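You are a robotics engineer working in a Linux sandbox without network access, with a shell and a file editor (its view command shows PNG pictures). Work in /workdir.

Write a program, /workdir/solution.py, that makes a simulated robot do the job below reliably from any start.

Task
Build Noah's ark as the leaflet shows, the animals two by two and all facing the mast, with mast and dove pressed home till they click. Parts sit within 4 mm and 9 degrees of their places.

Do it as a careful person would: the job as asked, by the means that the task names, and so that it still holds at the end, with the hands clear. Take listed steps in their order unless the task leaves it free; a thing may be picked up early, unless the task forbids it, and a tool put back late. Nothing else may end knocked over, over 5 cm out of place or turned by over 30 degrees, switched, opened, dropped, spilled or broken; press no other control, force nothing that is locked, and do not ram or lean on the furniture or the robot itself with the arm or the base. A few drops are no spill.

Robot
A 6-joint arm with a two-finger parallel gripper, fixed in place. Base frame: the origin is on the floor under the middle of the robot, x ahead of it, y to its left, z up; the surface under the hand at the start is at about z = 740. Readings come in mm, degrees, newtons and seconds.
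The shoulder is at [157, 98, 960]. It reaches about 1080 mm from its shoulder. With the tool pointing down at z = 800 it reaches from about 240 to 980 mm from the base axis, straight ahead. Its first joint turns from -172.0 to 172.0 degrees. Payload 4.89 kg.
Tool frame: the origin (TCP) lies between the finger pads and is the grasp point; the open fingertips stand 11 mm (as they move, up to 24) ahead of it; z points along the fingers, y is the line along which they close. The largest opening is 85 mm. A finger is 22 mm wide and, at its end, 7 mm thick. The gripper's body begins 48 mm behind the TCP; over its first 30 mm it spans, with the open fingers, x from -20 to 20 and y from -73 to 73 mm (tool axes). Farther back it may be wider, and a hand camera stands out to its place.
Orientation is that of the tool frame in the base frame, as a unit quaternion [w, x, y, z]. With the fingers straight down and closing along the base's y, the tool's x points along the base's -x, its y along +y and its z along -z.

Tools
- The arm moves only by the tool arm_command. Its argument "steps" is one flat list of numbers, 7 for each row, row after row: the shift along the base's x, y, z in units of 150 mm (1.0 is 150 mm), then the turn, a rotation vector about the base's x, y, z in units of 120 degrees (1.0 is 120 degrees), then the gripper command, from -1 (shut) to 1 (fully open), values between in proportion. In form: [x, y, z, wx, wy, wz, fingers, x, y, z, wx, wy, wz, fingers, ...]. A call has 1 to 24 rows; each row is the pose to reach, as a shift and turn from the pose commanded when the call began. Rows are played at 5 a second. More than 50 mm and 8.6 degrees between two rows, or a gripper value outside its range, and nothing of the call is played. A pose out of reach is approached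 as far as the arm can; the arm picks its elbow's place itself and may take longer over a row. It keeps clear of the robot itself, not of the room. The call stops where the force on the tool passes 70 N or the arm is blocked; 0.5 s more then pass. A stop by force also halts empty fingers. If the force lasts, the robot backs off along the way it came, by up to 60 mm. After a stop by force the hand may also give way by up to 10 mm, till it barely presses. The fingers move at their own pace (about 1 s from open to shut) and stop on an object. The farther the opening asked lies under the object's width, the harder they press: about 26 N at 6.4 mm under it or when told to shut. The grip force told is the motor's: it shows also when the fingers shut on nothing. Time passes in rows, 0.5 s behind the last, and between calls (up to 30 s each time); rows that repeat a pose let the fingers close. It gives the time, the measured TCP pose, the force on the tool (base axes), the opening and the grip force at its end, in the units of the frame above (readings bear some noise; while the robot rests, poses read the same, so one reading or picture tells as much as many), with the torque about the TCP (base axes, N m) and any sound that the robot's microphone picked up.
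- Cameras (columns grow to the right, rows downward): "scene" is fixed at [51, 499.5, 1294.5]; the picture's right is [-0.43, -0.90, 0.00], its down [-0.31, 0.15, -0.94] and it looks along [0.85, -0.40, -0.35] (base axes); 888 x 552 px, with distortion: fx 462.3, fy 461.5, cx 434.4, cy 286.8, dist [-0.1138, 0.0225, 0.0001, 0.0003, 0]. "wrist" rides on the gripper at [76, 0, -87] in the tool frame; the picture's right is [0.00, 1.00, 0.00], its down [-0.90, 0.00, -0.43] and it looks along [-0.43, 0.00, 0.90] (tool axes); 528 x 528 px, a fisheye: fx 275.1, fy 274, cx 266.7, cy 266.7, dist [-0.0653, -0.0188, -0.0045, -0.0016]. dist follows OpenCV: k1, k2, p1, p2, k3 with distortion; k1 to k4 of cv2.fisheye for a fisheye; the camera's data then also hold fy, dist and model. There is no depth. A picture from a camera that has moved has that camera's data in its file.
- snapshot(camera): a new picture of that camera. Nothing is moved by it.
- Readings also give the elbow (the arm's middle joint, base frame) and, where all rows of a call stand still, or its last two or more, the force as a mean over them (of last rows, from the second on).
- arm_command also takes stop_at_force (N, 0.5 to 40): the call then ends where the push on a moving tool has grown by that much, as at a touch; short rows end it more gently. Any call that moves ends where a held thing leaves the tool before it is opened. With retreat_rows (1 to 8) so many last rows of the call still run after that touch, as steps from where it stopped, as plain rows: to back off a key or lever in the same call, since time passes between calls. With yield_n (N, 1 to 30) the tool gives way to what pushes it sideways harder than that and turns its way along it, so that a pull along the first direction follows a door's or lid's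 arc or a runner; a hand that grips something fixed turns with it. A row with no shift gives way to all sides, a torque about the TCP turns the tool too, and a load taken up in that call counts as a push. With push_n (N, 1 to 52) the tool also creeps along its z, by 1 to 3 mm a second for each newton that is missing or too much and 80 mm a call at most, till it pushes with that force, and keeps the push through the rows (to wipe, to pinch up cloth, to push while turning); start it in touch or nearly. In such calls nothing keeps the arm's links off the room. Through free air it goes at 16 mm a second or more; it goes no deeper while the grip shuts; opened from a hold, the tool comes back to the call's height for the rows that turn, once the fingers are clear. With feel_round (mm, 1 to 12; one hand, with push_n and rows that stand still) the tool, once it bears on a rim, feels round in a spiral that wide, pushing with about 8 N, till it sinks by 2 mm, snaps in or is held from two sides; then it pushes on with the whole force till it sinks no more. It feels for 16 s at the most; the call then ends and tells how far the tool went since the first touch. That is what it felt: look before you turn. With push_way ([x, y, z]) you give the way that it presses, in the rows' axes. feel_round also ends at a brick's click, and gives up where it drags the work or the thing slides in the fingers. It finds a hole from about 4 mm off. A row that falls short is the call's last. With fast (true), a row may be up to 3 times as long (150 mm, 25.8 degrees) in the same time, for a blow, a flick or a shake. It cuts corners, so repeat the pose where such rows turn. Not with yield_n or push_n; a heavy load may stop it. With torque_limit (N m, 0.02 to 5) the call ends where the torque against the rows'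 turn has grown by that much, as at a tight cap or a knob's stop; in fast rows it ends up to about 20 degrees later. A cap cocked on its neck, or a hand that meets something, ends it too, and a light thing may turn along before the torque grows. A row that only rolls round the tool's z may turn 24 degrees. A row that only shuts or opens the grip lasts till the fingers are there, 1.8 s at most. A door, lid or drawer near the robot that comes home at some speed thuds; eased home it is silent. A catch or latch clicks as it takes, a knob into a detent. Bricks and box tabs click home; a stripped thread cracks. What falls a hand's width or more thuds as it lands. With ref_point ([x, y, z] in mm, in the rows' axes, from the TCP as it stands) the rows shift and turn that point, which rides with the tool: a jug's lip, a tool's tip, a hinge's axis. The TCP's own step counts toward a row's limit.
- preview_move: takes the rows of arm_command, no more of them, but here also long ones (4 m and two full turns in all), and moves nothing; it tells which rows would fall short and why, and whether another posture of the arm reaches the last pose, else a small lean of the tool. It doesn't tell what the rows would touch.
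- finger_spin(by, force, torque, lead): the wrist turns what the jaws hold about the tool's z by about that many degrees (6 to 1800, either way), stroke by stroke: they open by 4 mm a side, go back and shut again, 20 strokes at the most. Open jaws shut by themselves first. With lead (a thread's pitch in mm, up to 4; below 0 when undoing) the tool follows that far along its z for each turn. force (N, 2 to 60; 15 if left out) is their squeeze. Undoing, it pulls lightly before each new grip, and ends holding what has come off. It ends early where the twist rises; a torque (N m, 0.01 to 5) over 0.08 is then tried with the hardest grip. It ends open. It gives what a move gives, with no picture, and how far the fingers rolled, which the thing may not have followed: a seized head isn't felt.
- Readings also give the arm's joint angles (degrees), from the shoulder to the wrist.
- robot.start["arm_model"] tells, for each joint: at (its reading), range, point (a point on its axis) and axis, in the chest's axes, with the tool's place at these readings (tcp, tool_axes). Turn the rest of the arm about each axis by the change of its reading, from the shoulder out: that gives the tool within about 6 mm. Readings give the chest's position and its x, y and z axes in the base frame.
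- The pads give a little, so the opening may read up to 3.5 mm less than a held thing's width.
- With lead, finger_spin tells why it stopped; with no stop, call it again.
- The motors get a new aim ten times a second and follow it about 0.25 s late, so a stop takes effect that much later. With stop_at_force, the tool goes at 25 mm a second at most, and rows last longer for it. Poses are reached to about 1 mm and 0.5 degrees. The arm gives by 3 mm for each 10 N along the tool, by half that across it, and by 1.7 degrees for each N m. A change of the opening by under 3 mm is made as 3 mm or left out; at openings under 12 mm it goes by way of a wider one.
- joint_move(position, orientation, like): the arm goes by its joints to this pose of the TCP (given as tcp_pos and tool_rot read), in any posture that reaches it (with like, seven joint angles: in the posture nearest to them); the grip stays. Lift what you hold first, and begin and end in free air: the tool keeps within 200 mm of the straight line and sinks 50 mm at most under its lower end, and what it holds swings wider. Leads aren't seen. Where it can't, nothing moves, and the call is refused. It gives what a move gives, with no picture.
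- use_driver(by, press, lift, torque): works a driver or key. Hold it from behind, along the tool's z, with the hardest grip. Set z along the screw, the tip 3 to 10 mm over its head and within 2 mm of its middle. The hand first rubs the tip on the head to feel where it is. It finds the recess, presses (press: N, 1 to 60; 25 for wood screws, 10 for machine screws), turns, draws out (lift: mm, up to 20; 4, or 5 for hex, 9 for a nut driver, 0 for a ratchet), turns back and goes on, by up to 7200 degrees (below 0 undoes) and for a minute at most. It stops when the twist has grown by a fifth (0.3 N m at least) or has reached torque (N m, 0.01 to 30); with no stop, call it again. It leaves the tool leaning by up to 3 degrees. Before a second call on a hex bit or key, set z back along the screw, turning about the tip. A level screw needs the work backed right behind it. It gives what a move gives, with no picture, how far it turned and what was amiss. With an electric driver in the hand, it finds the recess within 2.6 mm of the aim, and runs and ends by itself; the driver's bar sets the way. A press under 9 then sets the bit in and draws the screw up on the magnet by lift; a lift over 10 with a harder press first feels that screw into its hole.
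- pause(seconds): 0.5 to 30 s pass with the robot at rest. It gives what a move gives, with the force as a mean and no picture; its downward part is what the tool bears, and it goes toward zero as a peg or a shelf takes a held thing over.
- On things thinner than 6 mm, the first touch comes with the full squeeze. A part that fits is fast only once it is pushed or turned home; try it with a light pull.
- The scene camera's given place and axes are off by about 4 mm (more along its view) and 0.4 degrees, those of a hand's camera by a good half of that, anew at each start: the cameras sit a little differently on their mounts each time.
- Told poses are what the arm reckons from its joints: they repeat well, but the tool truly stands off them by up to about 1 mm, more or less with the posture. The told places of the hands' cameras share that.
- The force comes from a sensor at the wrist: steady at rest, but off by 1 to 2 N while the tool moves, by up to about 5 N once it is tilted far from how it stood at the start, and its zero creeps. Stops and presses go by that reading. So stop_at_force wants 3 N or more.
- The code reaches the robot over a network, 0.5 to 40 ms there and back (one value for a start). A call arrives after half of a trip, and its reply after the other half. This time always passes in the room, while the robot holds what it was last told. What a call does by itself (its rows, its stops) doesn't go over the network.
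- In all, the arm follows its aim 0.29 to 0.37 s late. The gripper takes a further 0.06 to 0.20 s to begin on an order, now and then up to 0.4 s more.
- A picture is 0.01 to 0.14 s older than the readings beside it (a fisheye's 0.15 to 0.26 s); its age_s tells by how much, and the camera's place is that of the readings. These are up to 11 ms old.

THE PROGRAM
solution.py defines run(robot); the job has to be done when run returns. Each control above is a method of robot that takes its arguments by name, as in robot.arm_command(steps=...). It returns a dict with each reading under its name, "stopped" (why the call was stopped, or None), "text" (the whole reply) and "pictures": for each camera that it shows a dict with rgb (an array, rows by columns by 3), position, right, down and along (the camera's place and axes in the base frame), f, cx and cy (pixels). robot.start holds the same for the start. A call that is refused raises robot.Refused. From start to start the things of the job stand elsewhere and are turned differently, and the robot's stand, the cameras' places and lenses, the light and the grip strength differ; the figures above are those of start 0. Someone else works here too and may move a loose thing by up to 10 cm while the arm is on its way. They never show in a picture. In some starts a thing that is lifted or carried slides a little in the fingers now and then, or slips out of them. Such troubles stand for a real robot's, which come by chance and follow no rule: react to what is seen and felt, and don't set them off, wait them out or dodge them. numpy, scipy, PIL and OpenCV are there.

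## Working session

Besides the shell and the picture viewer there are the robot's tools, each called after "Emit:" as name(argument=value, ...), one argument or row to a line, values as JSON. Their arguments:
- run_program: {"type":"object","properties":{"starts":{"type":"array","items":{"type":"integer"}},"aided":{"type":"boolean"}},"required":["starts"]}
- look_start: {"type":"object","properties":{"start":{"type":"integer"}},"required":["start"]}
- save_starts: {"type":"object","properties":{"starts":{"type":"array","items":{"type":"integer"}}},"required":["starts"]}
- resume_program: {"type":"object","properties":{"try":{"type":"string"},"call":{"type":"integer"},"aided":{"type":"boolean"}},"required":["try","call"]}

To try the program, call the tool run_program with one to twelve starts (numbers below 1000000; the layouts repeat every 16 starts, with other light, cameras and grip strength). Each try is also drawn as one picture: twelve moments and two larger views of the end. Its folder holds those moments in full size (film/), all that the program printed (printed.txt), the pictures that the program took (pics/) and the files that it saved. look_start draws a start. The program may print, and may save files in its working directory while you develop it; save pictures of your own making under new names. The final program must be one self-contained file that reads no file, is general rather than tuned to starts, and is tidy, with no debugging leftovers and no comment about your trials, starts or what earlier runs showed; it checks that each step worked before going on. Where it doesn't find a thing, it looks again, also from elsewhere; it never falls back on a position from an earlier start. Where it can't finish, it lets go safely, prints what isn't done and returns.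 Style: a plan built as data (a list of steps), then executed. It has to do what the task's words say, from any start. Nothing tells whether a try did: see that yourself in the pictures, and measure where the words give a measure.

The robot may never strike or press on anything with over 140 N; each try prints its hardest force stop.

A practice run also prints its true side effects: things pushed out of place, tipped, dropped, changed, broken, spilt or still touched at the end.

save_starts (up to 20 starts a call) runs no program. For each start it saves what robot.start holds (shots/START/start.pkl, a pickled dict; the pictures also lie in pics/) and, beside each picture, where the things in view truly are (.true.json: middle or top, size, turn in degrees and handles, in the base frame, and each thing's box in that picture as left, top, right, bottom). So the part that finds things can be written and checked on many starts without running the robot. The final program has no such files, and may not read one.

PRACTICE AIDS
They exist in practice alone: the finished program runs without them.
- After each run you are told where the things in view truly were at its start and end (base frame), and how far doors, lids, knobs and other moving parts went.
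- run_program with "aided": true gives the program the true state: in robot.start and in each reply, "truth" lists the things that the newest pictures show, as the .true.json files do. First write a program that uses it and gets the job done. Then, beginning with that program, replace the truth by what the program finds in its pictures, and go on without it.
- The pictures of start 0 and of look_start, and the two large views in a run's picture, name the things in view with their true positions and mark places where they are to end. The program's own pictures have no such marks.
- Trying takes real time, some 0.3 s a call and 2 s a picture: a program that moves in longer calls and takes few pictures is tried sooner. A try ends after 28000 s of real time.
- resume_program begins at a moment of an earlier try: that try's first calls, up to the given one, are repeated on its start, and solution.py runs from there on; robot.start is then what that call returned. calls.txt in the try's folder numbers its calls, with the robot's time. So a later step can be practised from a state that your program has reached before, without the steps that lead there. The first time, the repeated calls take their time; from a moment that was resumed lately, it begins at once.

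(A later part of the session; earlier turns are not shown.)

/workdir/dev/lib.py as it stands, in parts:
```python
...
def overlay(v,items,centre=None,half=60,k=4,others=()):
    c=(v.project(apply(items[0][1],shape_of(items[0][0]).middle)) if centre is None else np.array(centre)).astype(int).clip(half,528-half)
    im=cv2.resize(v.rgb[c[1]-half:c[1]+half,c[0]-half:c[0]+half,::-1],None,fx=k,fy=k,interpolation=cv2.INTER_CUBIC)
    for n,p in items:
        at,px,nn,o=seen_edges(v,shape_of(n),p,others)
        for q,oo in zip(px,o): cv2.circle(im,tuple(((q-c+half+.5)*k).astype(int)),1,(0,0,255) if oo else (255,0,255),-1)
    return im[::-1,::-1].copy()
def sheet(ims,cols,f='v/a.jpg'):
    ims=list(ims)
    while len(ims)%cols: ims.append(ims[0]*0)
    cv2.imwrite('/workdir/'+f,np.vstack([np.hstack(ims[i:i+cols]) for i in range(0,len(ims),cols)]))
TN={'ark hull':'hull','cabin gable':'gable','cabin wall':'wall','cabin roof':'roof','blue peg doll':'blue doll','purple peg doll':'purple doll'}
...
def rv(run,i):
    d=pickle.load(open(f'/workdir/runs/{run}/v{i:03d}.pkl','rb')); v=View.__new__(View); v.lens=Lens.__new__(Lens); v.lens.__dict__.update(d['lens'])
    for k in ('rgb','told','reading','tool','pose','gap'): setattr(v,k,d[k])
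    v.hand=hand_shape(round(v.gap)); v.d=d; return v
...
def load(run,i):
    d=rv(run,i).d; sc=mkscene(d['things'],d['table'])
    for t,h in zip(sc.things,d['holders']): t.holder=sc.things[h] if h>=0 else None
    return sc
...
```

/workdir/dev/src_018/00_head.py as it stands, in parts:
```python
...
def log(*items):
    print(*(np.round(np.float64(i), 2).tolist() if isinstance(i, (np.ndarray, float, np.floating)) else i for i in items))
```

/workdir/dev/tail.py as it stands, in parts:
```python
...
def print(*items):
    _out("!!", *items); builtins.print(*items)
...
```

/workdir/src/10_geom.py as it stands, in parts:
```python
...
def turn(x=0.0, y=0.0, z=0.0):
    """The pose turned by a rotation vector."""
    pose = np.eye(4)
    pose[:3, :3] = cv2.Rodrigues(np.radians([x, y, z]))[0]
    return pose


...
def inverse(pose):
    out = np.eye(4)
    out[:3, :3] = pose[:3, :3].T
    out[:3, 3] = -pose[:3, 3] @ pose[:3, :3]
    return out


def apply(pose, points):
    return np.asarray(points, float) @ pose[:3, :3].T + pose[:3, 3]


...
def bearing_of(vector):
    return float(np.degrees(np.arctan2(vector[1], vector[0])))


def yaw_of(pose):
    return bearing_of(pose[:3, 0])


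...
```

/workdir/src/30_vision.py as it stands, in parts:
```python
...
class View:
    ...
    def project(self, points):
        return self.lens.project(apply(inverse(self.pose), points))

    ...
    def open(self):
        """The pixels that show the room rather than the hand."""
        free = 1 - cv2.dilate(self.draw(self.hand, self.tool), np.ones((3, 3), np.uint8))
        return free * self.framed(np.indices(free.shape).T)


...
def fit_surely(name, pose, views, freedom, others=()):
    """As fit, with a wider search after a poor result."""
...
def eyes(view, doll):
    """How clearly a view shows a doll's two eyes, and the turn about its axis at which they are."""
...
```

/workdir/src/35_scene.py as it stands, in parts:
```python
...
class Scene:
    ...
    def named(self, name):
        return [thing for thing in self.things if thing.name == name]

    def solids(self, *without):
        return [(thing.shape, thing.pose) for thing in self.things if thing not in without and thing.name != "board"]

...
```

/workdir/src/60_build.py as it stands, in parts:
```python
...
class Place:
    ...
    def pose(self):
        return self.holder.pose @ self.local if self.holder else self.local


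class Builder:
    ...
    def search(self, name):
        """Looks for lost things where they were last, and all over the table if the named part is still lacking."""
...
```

Emit:
run_program(
  starts=[51,52,53,54,55,56,57,58,59,60,61,62],
)

```text
start 51: the program ran to its end; ended at 969 s after 529 calls; force stops 0; side effects: none; picture: runs/019_start51/film.png
truly, at the start (base frame, mm): ark hull middle [656.0, 327.0, 763.0], turned -47.0 degrees; cabin gable middle [262.0, 431.0, 782.0], turned -45.0 degrees; cabin wall middle [301.0, 470.0, 764.0], turned -45.0 degrees; cabin gable middle [339.0, 509.0, 782.0], turned -45.0 degrees; cabin wall middle [378.0, 548.0, 764.0], turned -45.0 degrees; cabin roof middle [847.0, 48.0, 766.0], turned -35.0 degrees; wooden sheep middle [279.0, 599.0, 760.0], turned 12.0 degrees; wooden giraffe middle [468.0, 672.0, 782.0], turned -118.0 degrees; wooden lion middle [581.0, 217.0, 764.0], turned 145.0 degrees; wooden elephant middle [648.0, 37.0, 764.0], turned -147.0 degrees; wooden lion middle [390.0, 398.0, 764.0], turned -47.0 degrees; wooden elephant middle [312.0, 339.0, 764.0], turned 54.0 degrees; wooden sheep middle [473.0, 285.0, 760.0], turned -169.0 degrees; wooden giraffe middle [444.0, 212.0, 782.0], turned -67.0 degrees; blue peg doll middle [539.0, 278.0, 767.0], turned 54.0 degrees; purple peg doll middle [618.0, -27.0, 767.0], turned -12.0 degrees
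truly, at the end (base frame, mm): ark hull middle [656.0, 327.0, 763.0], turned -47.0 degrees; cabin wall middle [675.0, 346.0, 805.0], turned -47.0 degrees; cabin gable middle [632.0, 354.0, 813.0], turned 43.0 degrees; cabin wall middle [636.0, 310.0, 805.0], turned -47.0 degrees; cabin roof middle [655.0, 329.0, 843.0], turned 133.0 degrees; wooden sheep middle [541.0, 412.0, 796.0], turned -47.0 degrees; wooden giraffe middle [737.0, 280.0, 818.0], turned -47.0 degrees; wooden lion middle [732.0, 206.0, 800.0], turned -47.0 degrees; wooden elephant middle [577.0, 373.0, 800.0], turned -47.0 degrees; wooden lion middle [771.0, 243.0, 800.0], turned -47.0 degrees; wooden elephant middle [616.0, 410.0, 800.0], turned -47.0 degrees; wooden sheep middle [581.0, 448.0, 796.0], turned -47.0 degrees; wooden giraffe middle [698.0, 243.0, 818.0], turned -47.0 degrees; blue peg doll middle [513.0, 450.0, 803.0], turned -47.0 degrees; purple peg doll middle [544.0, 479.0, 803.0], turned -50.0 degrees; lookout ring middle [783.0, 190.0, 866.0], turned 85.0 degrees
giraffe: it is not in the fingers
blue doll: it is not in the fingers
The ark is built.

start 52: the program ran to its end; ended at 722 s after 416 calls; force stops 0; side effects: none; picture: runs/019_start52/film.png
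truly, at the start (base frame, mm): ark hull middle [639.0, 350.0, 763.0], turned -45.0 degrees; cabin gable middle [205.0, 480.0, 782.0], turned -59.0 degrees; cabin wall middle [252.0, 509.0, 764.0], turned -59.0 degrees; cabin gable middle [299.0, 538.0, 782.0], turned -59.0 degrees; cabin wall middle [346.0, 566.0, 764.0], turned -59.0 degrees; cabin roof middle [950.0, 50.0, 766.0], turned -113.0 degrees; wooden sheep middle [469.0, 244.0, 760.0], turned -57.0 degrees; wooden giraffe middle [548.0, 612.0, 782.0], turned -43.0 degrees; wooden lion middle [675.0, 96.0, 764.0], turned -6.0 degrees; wooden elephant middle [391.0, 330.0, 764.0], turned 34.0 degrees; wooden lion middle [446.0, 194.0, 764.0], turned -134.0 degrees; wooden elephant middle [572.0, 257.0, 764.0], turned -60.0 degrees; wooden sheep middle [741.0, -66.0, 760.0], turned 99.0 degrees; wooden giraffe middle [644.0, 159.0, 782.0], turned -67.0 degrees; blue peg doll middle [727.0, -129.0, 767.0], turned -87.0 degrees; purple peg doll middle [783.0, 107.0, 767.0], turned 25.0 degrees
truly, at the end (base frame, mm): ark hull middle [639.0, 350.0, 763.0], turned -45.0 degrees; cabin gable middle [664.0, 325.0, 813.0], turned 45.0 degrees; cabin wall middle [657.0, 369.0, 805.0], turned -45.0 degrees; cabin gable middle [614.0, 376.0, 813.0], turned 45.0 degrees; cabin wall middle [621.0, 331.0, 805.0], turned -45.0 degrees; cabin roof middle [640.0, 349.0, 843.0], turned 135.0 degrees; wooden sheep middle [521.0, 430.0, 796.0], turned -45.0 degrees; wooden giraffe middle [723.0, 305.0, 818.0], turned -45.0 degrees; wooden lion middle [719.0, 232.0, 800.0], turned -45.0 degrees; wooden elephant middle [558.0, 393.0, 800.0], turned -45.0 degrees; wooden lion middle [758.0, 270.0, 800.0], turned -45.0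 degrees; wooden elephant middle [596.0, 431.0, 800.0], turned -45.0 degrees; wooden sheep middle [559.0, 467.0, 796.0], turned -45.0 degrees; wooden giraffe middle [684.0, 268.0, 818.0], turned -45.0 degrees; blue peg doll middle [492.0, 467.0, 803.0], turned -39.0 degrees; purple peg doll middle [521.0, 497.0, 803.0], turned -44.0 degrees
The ark is built.

start 53: the program ran to its end; ended at 768 s after 437 calls; force stops 0; side effects: none; picture: runs/019_start53/film.png
truly, at the start (base frame, mm): ark hull middle [754.0, 369.0, 763.0], turned -43.0 degrees; cabin gable middle [345.0, 428.0, 782.0], turned -45.0 degrees; cabin wall middle [384.0, 467.0, 764.0], turned -45.0 degrees; cabin gable middle [422.0, 506.0, 782.0], turned -45.0 degrees; cabin wall middle [461.0, 545.0, 764.0], turned -45.0 degrees; cabin roof middle [978.0, 147.0, 766.0], turned -36.0 degrees; wooden sheep middle [616.0, 251.0, 760.0], turned 92.0 degrees; wooden giraffe middle [587.0, 588.0, 782.0], turned 111.0 degrees; wooden lion middle [494.0, 412.0, 764.0], turned -3.0 degrees; wooden elephant middle [528.0, 254.0, 764.0], turned 32.0 degrees; wooden lion middle [670.0, 279.0, 764.0], turned -45.0 degrees; wooden elephant middle [700.0, 175.0, 764.0], turned -149.0 degrees; wooden sheep middle [887.0, -113.0, 760.0], turned -43.0 degrees; wooden giraffe middle [749.0, 127.0, 782.0], turned -24.0 degrees; blue peg doll middle [696.0, 114.0, 767.0], turned -113.0 degrees; purple peg doll middle [834.0, 128.0, 767.0], turned -6.0 degrees
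truly, at the end (base frame, mm): ark hull middle [754.0, 369.0, 763.0], turned -42.0 degrees; cabin gable middle [781.0, 345.0, 813.0], turned 47.0 degrees; cabin wall middle [771.0, 388.0, 805.0], turned -42.0 degrees; cabin gable middle [728.0, 393.0, 813.0], turned 48.0 degrees; cabin wall middle [737.0, 350.0, 805.0], turned -42.0 degrees; cabin roof middle [755.0, 369.0, 843.0], turned 138.0 degrees; wooden sheep middle [633.0, 443.0, 796.0], turned -43.0 degrees; wooden giraffe middle [802.0, 287.0, 818.0], turned -43.0 degrees; wooden lion middle [876.0, 294.0, 800.0], turned -43.0 degrees; wooden elephant middle [708.0, 447.0, 800.0], turned -42.0 degrees; wooden lion middle [840.0, 254.0, 800.0], turned -42.0 degrees; wooden elephant middle [671.0, 408.0, 800.0], turned -42.0 degrees; wooden sheep middle [670.0, 483.0, 796.0], turned -42.0 degrees; wooden giraffe middle [839.0, 328.0, 818.0], turned -42.0 degrees; blue peg doll middle [602.0, 479.0, 803.0], turned -40.0 degrees; purple peg doll middle [630.0, 511.0, 803.0], turned -43.0 degrees
The ark is built.

start 54: the program ran to its end; ended at 793 s after 438 calls; force stops 0; side effects: none; picture: runs/019_start54/film.png
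truly, at the start (base frame, mm): ark hull middle [714.0, 467.0, 763.0], turned -45.0 degrees; cabin gable middle [338.0, 627.0, 782.0], turned -46.0 degrees; cabin wall middle [377.0, 665.0, 764.0], turned -46.0 degrees; cabin gable middle [417.0, 703.0, 782.0], turned -46.0 degrees; cabin wall middle [457.0, 741.0, 764.0], turned -46.0 degrees; cabin roof middle [1051.0, 141.0, 766.0], turned 156.0 degrees; wooden sheep middle [690.0, 659.0, 760.0], turned 76.0 degrees; wooden giraffe middle [499.0, 490.0, 782.0], turned 155.0 degrees; wooden lion middle [689.0, 202.0, 764.0], turned -39.0 degrees; wooden elephant middle [593.0, 333.0, 764.0], turned -49.0 degrees; wooden lion middle [613.0, 388.0, 764.0], turned 79.0 degrees; wooden elephant middle [933.0, 277.0, 764.0], turned -95.0 degrees; wooden sheep middle [651.0, 294.0, 760.0], turned 25.0 degrees; wooden giraffe middle [718.0, 254.0, 782.0], turned 173.0 degrees; blue peg doll middle [770.0, 132.0, 767.0], turned -54.0 degrees; purple peg doll middle [890.0, 208.0, 767.0], turned 130.0 degrees
truly, at the end (base frame, mm): ark hull middle [714.0, 467.0, 763.0], turned -45.0 degrees; cabin gable middle [739.0, 442.0, 813.0], turned 45.0 degrees; cabin wall middle [732.0, 486.0, 805.0], turned -45.0 degrees; cabin gable middle [688.0, 492.0, 813.0], turned 45.0 degrees; cabin wall middle [696.0, 448.0, 805.0], turned -45.0 degrees; cabin roof middle [714.0, 466.0, 843.0], turned -45.0 degrees; wooden sheep middle [595.0, 546.0, 796.0], turned -45.0 degrees; wooden giraffe middle [758.0, 384.0, 818.0], turned -45.0 degrees; wooden lion middle [794.0, 348.0, 800.0], turned -45.0 degrees; wooden elephant middle [670.0, 548.0, 800.0], turned -45.0 degrees; wooden lion middle [832.0, 386.0, 800.0], turned -45.0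 degrees; wooden elephant middle [633.0, 509.0, 800.0], turned -45.0 degrees; wooden sheep middle [634.0, 584.0, 796.0], turned -45.0 degrees; wooden giraffe middle [796.0, 422.0, 818.0], turned -45.0 degrees; blue peg doll middle [566.0, 583.0, 803.0], turned -41.0 degrees; purple peg doll middle [596.0, 613.0, 803.0], turned -46.0 degrees
The ark is built.

start 55: the program ran to its end; ended at 801 s after 438 calls; force stops 0; side effects: none; picture: runs/019_start55/film.png
truly, at the start (base frame, mm): ark hull middle [679.0, 291.0, 763.0], turned -45.0 degrees; cabin gable middle [278.0, 451.0, 782.0], turned -53.0 degrees; cabin wall middle [322.0, 483.0, 764.0], turned -53.0 degrees; cabin gable middle [366.0, 516.0, 782.0], turned -53.0 degrees; cabin wall middle [410.0, 549.0, 764.0], turned -53.0 degrees; cabin roof middle [1017.0, -18.0, 766.0], turned -50.0 degrees; wooden sheep middle [422.0, 232.0, 760.0], turned -84.0 degrees; wooden giraffe middle [396.0, 371.0, 782.0], turned 147.0 degrees; wooden lion middle [499.0, 265.0, 764.0], turned -142.0 degrees; wooden elephant middle [547.0, 120.0, 764.0], turned -82.0 degrees; wooden lion middle [579.0, 229.0, 764.0], turned 14.0 degrees; wooden elephant middle [714.0, 74.0, 764.0], turned -10.0 degrees; wooden sheep middle [616.0, 66.0, 760.0], turned 147.0 degrees; wooden giraffe middle [678.0, 9.0, 782.0], turned -179.0 degrees; blue peg doll middle [885.0, -161.0, 767.0], turned 28.0 degrees; purple peg doll middle [803.0, -183.0, 767.0], turned 72.0 degrees
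truly, at the end (base frame, mm): ark hull middle [679.0, 291.0, 763.0], turned -45.0 degrees; cabin gable middle [704.0, 266.0, 813.0], turned 45.0 degrees; cabin wall middle [697.0, 310.0, 805.0], turned -45.0 degrees; cabin gable middle [653.0, 317.0, 813.0], turned 45.0 degrees; cabin wall middle [660.0, 274.0, 805.0], turned -45.0 degrees; cabin roof middle [679.0, 291.0, 843.0], turned 135.0 degrees; wooden sheep middle [599.0, 409.0, 796.0], turned -45.0 degrees; wooden giraffe middle [761.0, 246.0, 818.0], turned -45.0 degrees; wooden lion middle [759.0, 172.0, 800.0], turned -45.0 degrees; wooden elephant middle [597.0, 334.0, 800.0], turned -45.0 degrees; wooden lion middle [798.0, 210.0, 800.0], turned -45.0 degrees; wooden elephant middle [635.0, 372.0, 800.0], turned -45.0 degrees; wooden sheep middle [561.0, 371.0, 796.0], turned -45.0 degrees; wooden giraffe middle [723.0, 208.0, 818.0], turned -45.0 degrees; blue peg doll middle [531.0, 409.0, 803.0], turned -44.0 degrees; purple peg doll middle [561.0, 439.0, 803.0], turned -45.0 degrees
The ark is built.

start 56: the program ran to its end; ended at 816 s after 442 calls; force stops 0; side effects: none; picture: runs/019_start56/film.png
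truly, at the start (base frame, mm): ark hull middle [794.0, -65.0, 763.0], turned -90.0 degrees; cabin gable middle [640.0, 267.0, 782.0], turned -72.0 degrees; cabin wall middle [692.0, 284.0, 764.0], turned -72.0 degrees; cabin gable middle [744.0, 301.0, 782.0], turned -72.0 degrees; cabin wall middle [797.0, 318.0, 764.0], turned -72.0 degrees; cabin roof middle [800.0, -386.0, 766.0], turned -52.0 degrees; wooden sheep middle [613.0, -65.0, 760.0], turned 71.0 degrees; wooden giraffe middle [547.0, 93.0, 782.0], turned -133.0 degrees; wooden lion middle [649.0, 32.0, 764.0], turned -44.0 degrees; wooden elephant middle [906.0, 91.0, 764.0], turned 25.0 degrees; wooden lion middle [668.0, -292.0, 764.0], turned 5.0 degrees; wooden elephant middle [621.0, -222.0, 764.0], turned 128.0 degrees; wooden sheep middle [573.0, -161.0, 760.0], turned -148.0 degrees; wooden giraffe middle [628.0, 90.0, 782.0], turned 132.0 degrees; blue peg doll middle [788.0, -493.0, 767.0], turned -50.0 degrees; purple peg doll middle [530.0, -335.0, 767.0], turned -176.0 degrees
truly, at the end (base frame, mm): ark hull middle [793.0, -65.0, 763.0], turned -90.0 degrees; cabin gable middle [794.0, -100.0, 813.0], turned 0.0 degrees; cabin wall middle [819.0, -64.0, 805.0], turned -90.0 degrees; cabin gable middle [793.0, -28.0, 813.0], turned 0.0 degrees; cabin wall middle [767.0, -64.0, 805.0], turned -90.0 degrees; cabin roof middle [794.0, -64.0, 843.0], turned 90.0 degrees; wooden sheep middle [767.0, 76.0, 796.0], turned -90.0 degrees; wooden giraffe middle [766.0, -155.0, 818.0], turned -90.0 degrees; wooden lion middle [819.0, -206.0, 800.0], turned -90.0 degrees; wooden elephant middle [766.0, 23.0, 800.0], turned -90.0 degrees; wooden lion middle [766.0, -205.0, 800.0], turned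 -90.0 degrees; wooden elephant middle [820.0, 23.0, 800.0], turned -90.0 degrees; wooden sheep middle [820.0, 75.0, 796.0], turned -90.0 degrees; wooden giraffe middle [821.0, -155.0, 818.0], turned -90.0 degrees; blue peg doll middle [773.0, 122.0, 803.0], turned -92.0 degrees; purple peg doll middle [815.0, 123.0, 803.0], turned -89.0 degrees
The ark is built.

start 57: the program ran to its end; ended at 791 s after 452 calls; force stops 0; side effects: none; picture: runs/019_start57/film.png
truly, at the start (base frame, mm): ark hull middle [843.0, 63.0, 763.0], turned -87.0 degrees; cabin gable middle [687.0, 392.0, 782.0], turned -87.0 degrees; cabin wall middle [742.0, 395.0, 764.0], turned -87.0 degrees; cabin gable middle [797.0, 398.0, 782.0], turned -87.0 degrees; cabin wall middle [852.0, 402.0, 764.0], turned -87.0 degrees; cabin roof middle [856.0, -243.0, 766.0], turned -92.0 degrees; wooden sheep middle [697.0, 116.0, 760.0], turned -80.0 degrees; wooden giraffe middle [953.0, 229.0, 782.0], turned 82.0 degrees; wooden lion middle [615.0, -146.0, 764.0], turned -64.0 degrees; wooden elephant middle [711.0, 16.0, 764.0], turned -103.0 degrees; wooden lion middle [595.0, 264.0, 764.0], turned -103.0 degrees; wooden elephant middle [651.0, 129.0, 764.0], turned -87.0 degrees; wooden sheep middle [599.0, 90.0, 760.0], turned 172.0 degrees; wooden giraffe middle [710.0, 189.0, 782.0], turned -107.0 degrees; blue peg doll middle [697.0, -223.0, 767.0], turned 89.0 degrees; purple peg doll middle [690.0, -60.0, 767.0], turned 29.0 degrees
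truly, at the end (base frame, mm): ark hull middle [843.0, 63.0, 763.0], turned -87.0 degrees; cabin gable middle [845.0, 28.0, 813.0], turned 3.0 degrees; cabin wall middle [869.0, 66.0, 805.0], turned -87.0 degrees; cabin gable middle [841.0, 99.0, 813.0], turned 4.0 degrees; cabin wall middle [817.0, 62.0, 805.0], turned -87.0 degrees; cabin roof middle [843.0, 64.0, 843.0], turned 94.0 degrees; wooden sheep middle [862.0, 205.0, 796.0], turned -87.0 degrees; wooden giraffe middle [875.0, -25.0, 818.0], turned -87.0 degrees; wooden lion middle [825.0, -78.0, 800.0], turned -87.0 degrees; wooden elephant middle [865.0, 152.0, 800.0], turned -87.0 degrees; wooden lion middle [878.0, -76.0, 800.0], turned -87.0 degrees; wooden elephant middle [811.0, 149.0, 800.0], turned -87.0 degrees; wooden sheep middle [808.0, 201.0, 796.0], turned -87.0 degrees; wooden giraffe middle [822.0, -28.0, 818.0], turned -86.0 degrees; blue peg doll middle [811.0, 248.0, 803.0], turned -83.0 degrees; purple peg doll middle [853.0, 252.0, 803.0], turned -87.0 degrees
dove: it is not in the fingers
The ark is built.

start 58: the program ran to its end; ended at 769 s after 436 calls; force stops 0; side effects: none; picture: runs/019_start58/film.png
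truly, at the start (base frame, mm): ark hull middle [714.0, 255.0, 763.0], turned -45.0 degrees; cabin gable middle [388.0, 438.0, 782.0], turned -42.0 degrees; cabin wall middle [425.0, 479.0, 764.0], turned -42.0 degrees; cabin gable middle [462.0, 520.0, 782.0], turned -42.0 degrees; cabin wall middle [499.0, 561.0, 764.0], turned -42.0 degrees; cabin roof middle [972.0, -6.0, 766.0], turned 39.0 degrees; wooden sheep middle [385.0, 282.0, 760.0], turned -108.0 degrees; wooden giraffe middle [352.0, 326.0, 782.0], turned 152.0 degrees; wooden lion middle [765.0, -58.0, 764.0], turned 94.0 degrees; wooden elephant middle [471.0, 310.0, 764.0], turned 154.0 degrees; wooden lion middle [626.0, 145.0, 764.0], turned 24.0 degrees; wooden elephant middle [531.0, 198.0, 764.0], turned 47.0 degrees; wooden sheep middle [668.0, 25.0, 760.0], turned 24.0 degrees; wooden giraffe middle [739.0, -154.0, 782.0], turned -34.0 degrees; blue peg doll middle [701.0, 63.0, 767.0], turned -60.0 degrees; purple peg doll middle [820.0, -192.0, 767.0], turned 143.0 degrees
truly, at the end (base frame, mm): ark hull middle [714.0, 255.0, 763.0], turned -45.0 degrees; cabin gable middle [740.0, 229.0, 813.0], turned 45.0 degrees; cabin wall middle [732.0, 274.0, 805.0], turned -45.0 degrees; cabin gable middle [689.0, 280.0, 813.0], turned 45.0 degrees; cabin wall middle [696.0, 236.0, 805.0], turned -45.0 degrees; cabin roof middle [714.0, 255.0, 843.0], turned -45.0 degrees; wooden sheep middle [596.0, 334.0, 796.0], turned -45.0 degrees; wooden giraffe middle [796.0, 210.0, 818.0], turned -45.0 degrees; wooden lion middle [794.0, 136.0, 800.0], turned -45.0 degrees; wooden elephant middle [633.0, 297.0, 800.0], turned -46.0 degrees; wooden lion middle [832.0, 174.0, 800.0], turned -45.0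 degrees; wooden elephant middle [671.0, 336.0, 800.0], turned -45.0 degrees; wooden sheep middle [634.0, 373.0, 796.0], turned -46.0 degrees; wooden giraffe middle [759.0, 172.0, 818.0], turned -45.0 degrees; blue peg doll middle [566.0, 371.0, 803.0], turned -49.0 degrees; purple peg doll middle [596.0, 402.0, 803.0], turned -45.0 degrees
wall: it is not in the fingers
The ark is built.

start 59: the program ran to its end; ended at 901 s after 493 calls; force stops 0; side effects: none; picture: runs/019_start59/film.png
truly, at the start (base frame, mm): ark hull middle [660.0, 394.0, 763.0], turned -47.0 degrees; cabin gable middle [239.0, 544.0, 782.0], turned -53.0 degrees; cabin wall middle [283.0, 577.0, 764.0], turned -53.0 degrees; cabin gable middle [327.0, 610.0, 782.0], turned -53.0 degrees; cabin wall middle [371.0, 643.0, 764.0], turned -53.0 degrees; cabin roof middle [873.0, 140.0, 766.0], turned 132.0 degrees; wooden sheep middle [642.0, 197.0, 760.0], turned -144.0 degrees; wooden giraffe middle [495.0, 389.0, 782.0], turned -34.0 degrees; wooden lion middle [377.0, 385.0, 764.0], turned 49.0 degrees; wooden elephant middle [414.0, 347.0, 764.0], turned 12.0 degrees; wooden lion middle [497.0, 272.0, 764.0], turned 8.0 degrees; wooden elephant middle [374.0, 293.0, 764.0], turned 108.0 degrees; wooden sheep middle [572.0, 236.0, 760.0], turned 39.0 degrees; wooden giraffe middle [637.0, 111.0, 782.0], turned -151.0 degrees; blue peg doll middle [810.0, 12.0, 767.0], turned -123.0 degrees; purple peg doll middle [950.0, 34.0, 767.0], turned -130.0 degrees
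truly, at the end (base frame, mm): ark hull middle [659.0, 394.0, 763.0], turned -47.0 degrees; cabin gable middle [684.0, 368.0, 813.0], turned 43.0 degrees; cabin gable middle [635.0, 420.0, 813.0], turned 43.0 degrees; cabin wall middle [641.0, 376.0, 805.0], turned -47.0 degrees; cabin roof middle [660.0, 393.0, 843.0], turned -47.0 degrees; wooden sheep middle [544.0, 478.0, 796.0], turned -47.0 degrees; wooden giraffe middle [740.0, 345.0, 818.0], turned -47.0 degrees; wooden lion middle [775.0, 309.0, 800.0], turned -47.0 degrees; wooden elephant middle [580.0, 440.0, 800.0], turned -47.0 degrees; wooden lion middle [735.0, 272.0, 800.0], turned -47.0 degrees; wooden elephant middle [620.0, 476.0, 800.0], turned -47.0 degrees; wooden sheep middle [584.0, 514.0, 796.0], turned -47.0 degrees; wooden giraffe middle [700.0, 309.0, 818.0], turned -47.0 degrees; blue peg doll middle [517.0, 516.0, 803.0], turned -43.0 degrees; purple peg doll middle [548.0, 546.0, 803.0], turned -45.0 degrees; lookout ring middle [786.0, 257.0, 866.0], turned 98.0 degrees
elephant: it is not in the fingers
The ark is built.

start 60: the program ran to its end; ended at 812 s after 438 calls; force stops 0; side effects: none; picture: runs/019_start60/film.png
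truly, at the start (base frame, mm): ark hull middle [650.0, 359.0, 763.0], turned -46.0 degrees; cabin gable middle [265.0, 547.0, 782.0], turned -68.0 degrees; cabin wall middle [316.0, 567.0, 764.0], turned -68.0 degrees; cabin gable middle [367.0, 588.0, 782.0], turned -68.0 degrees; cabin wall middle [418.0, 608.0, 764.0], turned -68.0 degrees; cabin roof middle [921.0, 166.0, 766.0], turned -23.0 degrees; wooden sheep middle [381.0, 379.0, 760.0], turned -129.0 degrees; wooden giraffe middle [491.0, 216.0, 782.0], turned 149.0 degrees; wooden lion middle [459.0, 377.0, 764.0], turned 85.0 degrees; wooden elephant middle [504.0, 311.0, 764.0], turned 88.0 degrees; wooden lion middle [683.0, 14.0, 764.0], turned 29.0 degrees; wooden elephant middle [540.0, 256.0, 764.0], turned 143.0 degrees; wooden sheep middle [698.0, 137.0, 760.0], turned 132.0 degrees; wooden giraffe middle [989.0, -25.0, 782.0], turned 128.0 degrees; blue peg doll middle [760.0, 46.0, 767.0], turned 100.0 degrees; purple peg doll middle [852.0, 82.0, 767.0], turned -63.0 degrees
truly, at the end (base frame, mm): ark hull middle [650.0, 359.0, 763.0], turned -46.0 degrees; cabin wall middle [668.0, 377.0, 805.0], turned -46.0 degrees; cabin gable middle [625.0, 385.0, 813.0], turned 44.0 degrees; cabin wall middle [631.0, 340.0, 805.0], turned -46.0 degrees; cabin roof middle [650.0, 359.0, 843.0], turned 134.0 degrees; wooden sheep middle [533.0, 440.0, 796.0], turned -46.0 degrees; wooden giraffe middle [693.0, 275.0, 818.0], turned -46.0 degrees; wooden lion middle [767.0, 276.0, 800.0], turned -46.0 degrees; wooden elephant middle [569.0, 403.0, 800.0], turned -46.0 degrees; wooden lion middle [729.0, 238.0, 800.0], turned -45.0 degrees; wooden elephant middle [608.0, 440.0, 800.0], turned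 -46.0 degrees; wooden sheep middle [572.0, 477.0, 796.0], turned -46.0 degrees; wooden giraffe middle [731.0, 313.0, 818.0], turned -45.0 degrees; blue peg doll middle [504.0, 478.0, 803.0], turned -43.0 degrees; purple peg doll middle [534.0, 507.0, 803.0], turned -44.0 degrees; lookout ring middle [780.0, 225.0, 866.0], turned -18.0 degrees
The ark is built.

start 61: the program ran to its end; ended at 846 s after 481 calls; force stops 0; side effects: none; picture: runs/019_start61/film.png
truly, at the start (base frame, mm): ark hull middle [792.0, 399.0, 763.0], turned -46.0 degrees; cabin gable middle [386.0, 537.0, 782.0], turned -47.0 degrees; cabin wall middle [426.0, 574.0, 764.0], turned -47.0 degrees; cabin gable middle [466.0, 612.0, 782.0], turned -47.0 degrees; cabin wall middle [506.0, 649.0, 764.0], turned -47.0 degrees; cabin roof middle [1102.0, 58.0, 766.0], turned 5.0 degrees; wooden sheep middle [566.0, 267.0, 760.0], turned -54.0 degrees; wooden giraffe middle [626.0, 332.0, 782.0], turned -108.0 degrees; wooden lion middle [757.0, 258.0, 764.0], turned -60.0 degrees; wooden elephant middle [707.0, 140.0, 764.0], turned 137.0 degrees; wooden lion middle [651.0, 216.0, 764.0], turned 98.0 degrees; wooden elephant middle [687.0, 268.0, 764.0], turned 34.0 degrees; wooden sheep middle [591.0, 444.0, 760.0], turned 113.0 degrees; wooden giraffe middle [815.0, 82.0, 782.0], turned -24.0 degrees; blue peg doll middle [959.0, 184.0, 767.0], turned -171.0 degrees; purple peg doll middle [914.0, 103.0, 767.0], turned 0.0 degrees
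truly, at the end (base frame, mm): ark hull middle [792.0, 399.0, 763.0], turned -46.0 degrees; cabin wall middle [810.0, 418.0, 805.0], turned -46.0 degrees; cabin gable middle [767.0, 425.0, 813.0], turned 44.0 degrees; cabin wall middle [773.0, 381.0, 805.0], turned -46.0 degrees; cabin roof middle [791.0, 400.0, 843.0], turned -46.0 degrees; wooden sheep middle [676.0, 481.0, 796.0], turned -46.0 degrees; wooden giraffe middle [835.0, 315.0, 818.0], turned -46.0 degrees; wooden lion middle [870.0, 279.0, 800.0], turned -46.0 degrees; wooden elephant middle [712.0, 443.0, 800.0], turned -47.0 degrees; wooden lion middle [909.0, 315.0, 800.0], turned -46.0 degrees; wooden elephant middle [751.0, 480.0, 800.0], turned -46.0 degrees; wooden sheep middle [715.0, 518.0, 796.0], turned -46.0 degrees; wooden giraffe middle [874.0, 352.0, 818.0], turned -46.0 degrees; blue peg doll middle [648.0, 519.0, 803.0], turned -46.0 degrees; purple peg doll middle [678.0, 548.0, 803.0], turned -48.0 degrees; lookout ring middle [921.0, 264.0, 866.0], turned 162.0 degrees
The ark is built.

start 62: the program ran to its end; ended at 821 s after 454 calls; force stops 0; side effects: none; picture: runs/019_start62/film.png
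truly, at the start (base frame, mm): ark hull middle [700.0, 343.0, 763.0], turned -48.0 degrees; cabin gable middle [374.0, 489.0, 782.0], turned -30.0 degrees; cabin wall middle [401.0, 537.0, 764.0], turned -30.0 degrees; cabin gable middle [428.0, 584.0, 782.0], turned -30.0 degrees; cabin wall middle [456.0, 632.0, 764.0], turned -30.0 degrees; cabin roof middle [1029.0, 60.0, 766.0], turned 60.0 degrees; wooden sheep middle [584.0, 258.0, 760.0], turned 104.0 degrees; wooden giraffe middle [500.0, 348.0, 782.0], turned 102.0 degrees; wooden lion middle [536.0, 195.0, 764.0], turned -164.0 degrees; wooden elephant middle [338.0, 374.0, 764.0], turned -52.0 degrees; wooden lion middle [825.0, -114.0, 764.0], turned -55.0 degrees; wooden elephant middle [700.0, 160.0, 764.0], turned 5.0 degrees; wooden sheep middle [649.0, 221.0, 760.0], turned -180.0 degrees; wooden giraffe middle [761.0, 77.0, 782.0], turned 92.0 degrees; blue peg doll middle [618.0, 52.0, 767.0], turned 76.0 degrees; purple peg doll middle [905.0, -97.0, 767.0], turned -21.0 degrees
truly, at the end (base frame, mm): ark hull middle [699.0, 342.0, 763.0], turned -48.0 degrees; cabin wall middle [718.0, 360.0, 805.0], turned -48.0 degrees; cabin gable middle [675.0, 370.0, 813.0], turned 42.0 degrees; cabin wall middle [680.0, 325.0, 805.0], turned -48.0 degrees; cabin roof middle [701.0, 342.0, 843.0], turned -48.0 degrees; wooden sheep middle [626.0, 464.0, 796.0], turned -48.0 degrees; wooden giraffe middle [779.0, 294.0, 818.0], turned -48.0 degrees; wooden lion middle [774.0, 220.0, 800.0], turned -48.0 degrees; wooden elephant middle [621.0, 389.0, 800.0], turned -48.0 degrees; wooden lion middle [814.0, 256.0, 800.0], turned -48.0 degrees; wooden elephant middle [660.0, 425.0, 800.0], turned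 -48.0 degrees; wooden sheep middle [585.0, 427.0, 796.0], turned -47.0 degrees; wooden giraffe middle [740.0, 257.0, 818.0], turned -48.0 degrees; blue peg doll middle [558.0, 466.0, 803.0], turned -44.0 degrees; purple peg doll middle [589.0, 496.0, 803.0], turned -47.0 degrees; lookout ring middle [825.0, 204.0, 866.0], turned 169.0 degrees
lion: it is not in the fingers
The ark is built.
```

```bash
cd /workdir && for r in runs/019*; do echo -n "$r: "; grep -h "   eyes\|   face" $r/log.txt | sed 's/#[0-9]* //g; s/   eyes/|/; s/   face/ F/' | tr '\n' ' '; echo; done | cut -c1-250; cat > dev/t31.py <<'E'
exec(open('/workdir/dev/lib.py').read())
import re
data=[]
for r in sorted(glob.glob('/workdir/runs/01[2-8]*')):
    run=r.split('/')[-1]; L=open(r+'/log.txt').read().split('\n'); k=None
    for l in L:
        m=re.findall(r'#(\d+)',l)
        if m: k=int(m[-1])
        m=re.search(r'refit (\w+ doll)',l)
        if m: nm=m[1]
        if '   eyes' in l:
            v=rv(run,k); t=[t for t in (v.d.get('truth2') or [])+(v.d['truth'] or []) if TN.get(t['name'])==nm]
            if t and t[0]['tilt']<2 and 'holders' in v.d: data.append((run,k,nm,t[0]['yaw'],float(l.split()[-2])))
pickle.dump(data,open('/workdir/dev/eyes.pkl','wb')); print(len(data))
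E
timeout 500 python dev/t31.py
```

```text
runs/019_start51: | 0 0.04 138.88 | 70 0.03 207.88 | 135 0.31 351.88 | 70 0.39 -47.41  F 0.0 | 0 0.01 220.77 | 70 0.0 -139.23 | 135 0.01 -25.23 | -70 0.01 139.77 | -135 0.17 52.77 | 0 0.04 192.0 | 70 0.0 -105.0 | 135 0.03 21.0 | -70 0.02 147.0 | -135
runs/019_start52: | 0 0.02 223.65 | 70 0.02 220.65 | 135 0.0 -136.35 | -70 0.0 -136.35 | -135 0.35 22.65 | 70 0.37 -42.08  F 3.0 | 0 0.03 164.67 | 70 0.23 272.67 | 70 0.37 -38.69  F 6.0 
runs/019_start53: | 0 0.0 -0.32 | 70 0.02 221.68 | 135 0.26 -6.32 | 70 0.26 -39.93  F 3.0 | 0 0.01 207.1 | 70 0.35 -113.9 | 70 0.24 -39.29  F 3.0 
runs/019_start54: | 0 0.03 172.98 | 70 0.0 172.98 | 135 0.02 352.98 | -70 0.25 490.98 | 70 0.22 -44.79  F -0.0 | 0 0.0 -0.36 | 70 0.07 266.64 | 135 0.24 -57.36 | 70 0.24 -41.78  F 3.0 
runs/019_start55: | 0 0.04 181.63 | 70 0.01 -163.37 | 135 0.0 -178.37 | -70 0.29 70.63 | 70 0.33 -45.69  F -0.0 | 0 0.0 3.7 | 70 0.01 237.7 | 135 0.04 -77.3 | -70 0.01 144.7 | -135 0.29 27.7 | 70 0.46 -42.01  F 3.0 
runs/019_start56: | 0 0.1 183.1 | 70 0.21 -176.9 | 70 0.36 -87.73  F 3.0 | 0 0.01 152.96 | 70 0.0 230.96 | 135 0.21 311.96 | 70 0.4 -90.36  F 0.0 
runs/019_start57: | 0 0.04 146.0 | 70 0.0 146.0 | 135 0.06 359.0 | -70 0.03 125.0 | -135 0.47 29.0 | 70 0.51 -86.88  F -0.0 | 0 0.02 151.4 | 70 0.04 250.4 | 135 0.02 -94.6 | -70 0.54 88.4 | 70 0.54 -83.56  F 3.0 
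runs/019_start58: | 0 0.4 140.48 | 70 0.44 -42.66  F 3.0 | 0 0.01 163.22 | 70 0.31 304.22 | 70 0.41 311.95  F -3.0 
runs/019_start59: | 0 0.13 230.11 | 70 0.35 227.11 | 70 0.27 -44.68  F 3.0 | 0 0.0 -0.48 | 70 0.34 233.52 | 70 0.32 -40.83  F 6.0 
runs/019_start60: | 0 0.04 147.22 | 70 0.07 258.22 | 135 0.38 -65.78 | 70 0.46 -43.26  F 3.0 | 0 0.05 184.26 | 70 0.02 -106.74 | 135 0.03 -67.74 | -70 0.45 97.26 | 70 0.48 -42.32  F 3.0 
runs/019_start61: | 0 0.0 -4.15 | 70 0.0 -4.15 | 135 0.07 -4.15 | -70 0.0 -4.15 | -135 0.1 1.85 | 0 0.04 170.85 | 70 0.01 254.85 | 135 0.03 290.85 | -70 0.24 491.85 | 70 0.18 -46.76 | 135 0.13 307.24 | 0 0.03 175.24 | -70 0.01 154.24 | -135 0.01 100.
runs/019_start62: | 0 0.02 203.32 | 70 0.0 -156.68 | 135 0.26 -21.68 | 70 0.3 -44.83  F 3.0 | 0 0.01 169.54 | 70 0.0 169.54 | 135 0.0 169.54 | -70 0.24 433.54 | 70 0.35 -44.42  F 3.0 Traceback (most recent call last):
  File "/workdir/dev/t31.py", line 5, in <module>
    run=r.split('/')[-1]; L=open(r+'/log.txt').read().split('\n'); k=None
                            ~~~~^^^^^^^^^^^^^^
FileNotFoundError: [Errno 2] No such file or directory: '/workdir/runs/014_start17/log.txt'
```

```bash
cd /workdir && cat > dev/t31.py <<'E'
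exec(open('/workdir/dev/lib.py').read())
import re,os
data=[]
T={51:((54,-47),(-12,-50)),52:((-87,-39),(25,-44)),53:((-113,-40),(-6,-43)),54:((-54,-41),(130,-46)),55:((28,-44),(72,-45)),56:((-50,-92),(-176,-89)),57:((89,-83),(29,-87)),58:((-60,-49),(143,-45)),59:((-123,-43),(-130,-45)),60:((100,-43),(-63,-44)),61:((-171,-46),(0,-48)),62:((76,-44),(-21,-47))}
for r in sorted(glob.glob('/workdir/runs/01[2-9]*')):
    if not os.path.exists(r+'/log.txt'): continue
    run=r.split('/')[-1]; L=open(r+'/log.txt').read().split('\n'); k=None; moved=set()
    for i,l in enumerate(L):
        m=re.findall(r'#(\d+)',l)
        if m: k=int(m[-1])
        m=re.search(r'refit (\w+ doll)',l)
        if m: nm=m[1]
        m=re.search(r'(\w+ doll) t ',l)
        if m: moved.add(m[1])
        if '   eyes' in l:
            v=rv(run,k); t=[t for t in (v.d.get('truth2') or [])+(v.d['truth'] or []) if TN.get(t['name'])==nm]
            if run.startswith('019'):
                last=not any(nm+' t ' in x for x in L[i:])
                if nm not in moved or last: data.append((run,k,nm,T[int(run[-2:])][nm[0]=='p'][nm in moved],float(l.split()[-2])))
            elif t and t[0]['tilt']<2 and 'holders' in v.d: data.append((run,k,nm,t[0]['yaw'],float(l.split()[-2])))
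out=[]
for run,k,nm,yaw,c in data:
    v=rv(run,k); sc=load(run,k); d=sc.named(nm)[0]
    p,s=fit_surely(nm,d.pose,[v],(5,5,0,0,0,0),sc.solids(d))
    p=p@turn(z=yaw-yaw_of(p)); out.append((run,k,nm,p,c))
pickle.dump(out,open('/workdir/dev/eyes.pkl','wb')); print(len(data))
E
timeout 550 python dev/t31.py; cat > dev/t32.py <<'E'
exec(open('/workdir/dev/lib.py').read())
wrap=lambda a:(a+180)%360-180
rows=[];ims=[]
for run,k,nm,p,c in pickle.load(open('/workdir/dev/eyes.pkl','rb')):
    if c<0.1: continue
    v=rv(run,k); off=np.random.uniform(0,360); cc,y=eyes(v,p@turn(z=off)); e=wrap(y+off); a=bearing_of(apply(inverse(p),v.pose[:3,3]))
    rows.append((a,e,cc))
    if abs(e)>3.5 and len(ims)<18:
        im=overlay(v,[(nm,p)],v.project(apply(p,(0,0,42))),half=26,k=5); cv2.putText(im,f'{a:.0f} e{e:.1f}',(3,15),0,.5,(0,0,0)); ims.append(im)
R=np.array(rows); print(len(R))
for lo in range(-70,70,20):
    m=(R[:,0]>=lo)&(R[:,0]<lo+20)&(abs(R[:,1])<20); print(lo,m.sum(),R[m,1].mean().round(1),R[m,1].std().round(1),abs(R[m,1]).max().round(1),R[m,2].mean().round(2))
print(R[abs(R[:,1])>20]); sheet(ims,6)
E
timeout 300 python dev/t32.py
```

```text
420
158/workdir/dev/t32.py:12: RuntimeWarning: Mean of empty slice.
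  m=(R[:,0]>=lo)&(R[:,0]<lo+20)&(abs(R[:,1])<20); print(lo,m.sum(),R[m,1].mean().round(1),R[m,1].std().round(1),abs(R[m,1]).max().round(1),R[m,2].mean().round(2))
numpy/_core/_methods.py:144: RuntimeWarning: invalid value encountered in scalar divide
  ret = ret.dtype.type(ret / rcount)
numpy/_core/_methods.py:222: RuntimeWarning: Degrees of freedom <= 0 for slice
  ret = _var(a, axis=axis, dtype=dtype, out=out, ddof=ddof,
numpy/_core/_methods.py:180: RuntimeWarning: invalid value encountered in divide
  arrmean = um.true_divide(arrmean, div, out=arrmean,
numpy/_core/_methods.py:214: RuntimeWarning: invalid value encountered in scalar divide
  ret = ret.dtype.type(ret / rcount)
Traceback (most recent call last):
  File "/workdir/dev/t32.py", line 12, in <module>
    m=(R[:,0]>=lo)&(R[:,0]<lo+20)&(abs(R[:,1])<20); print(lo,m.sum(),R[m,1].mean().round(1),R[m,1].std().round(1),abs(R[m,1]).max().round(1),R[m,2].mean().round(2))
                                                                                                                  ~~~~~~~~~~~~~~~^^
ValueError: zero-size array to reduction operation maximum which has no identity
```

View /workdir/v/a.jpg

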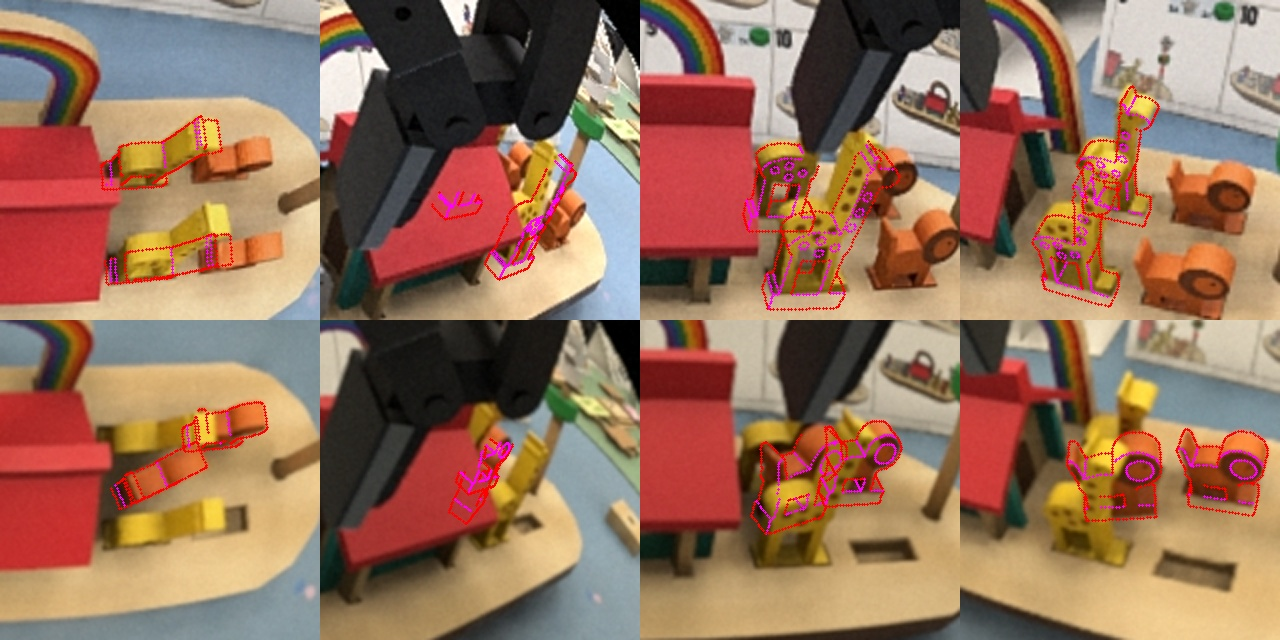

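```bash
cd /workdir && sed -i 's/range(-70,70,20)/range(-50,50,20)/' dev/t32.py && timeout 300 python dev/t32.py 2>&1 | tail -12
```

```text
158
-50 26 2.1 1.3 5.1 0.21
-30 32 1.2 1.1 3.0 0.3
-10 41 -0.4 1.0 2.4 0.36
10 45 -1.8 1.2 3.9 0.32
30 9 -0.9 2.0 4.0 0.19
[[-58.01 -37.05   0.11]
 [ 48.18  43.3    0.13]
 [-56.87 -33.38   0.13]
 [-59.24 -35.41   0.11]
 [-52.07 -39.65   0.11]]
```

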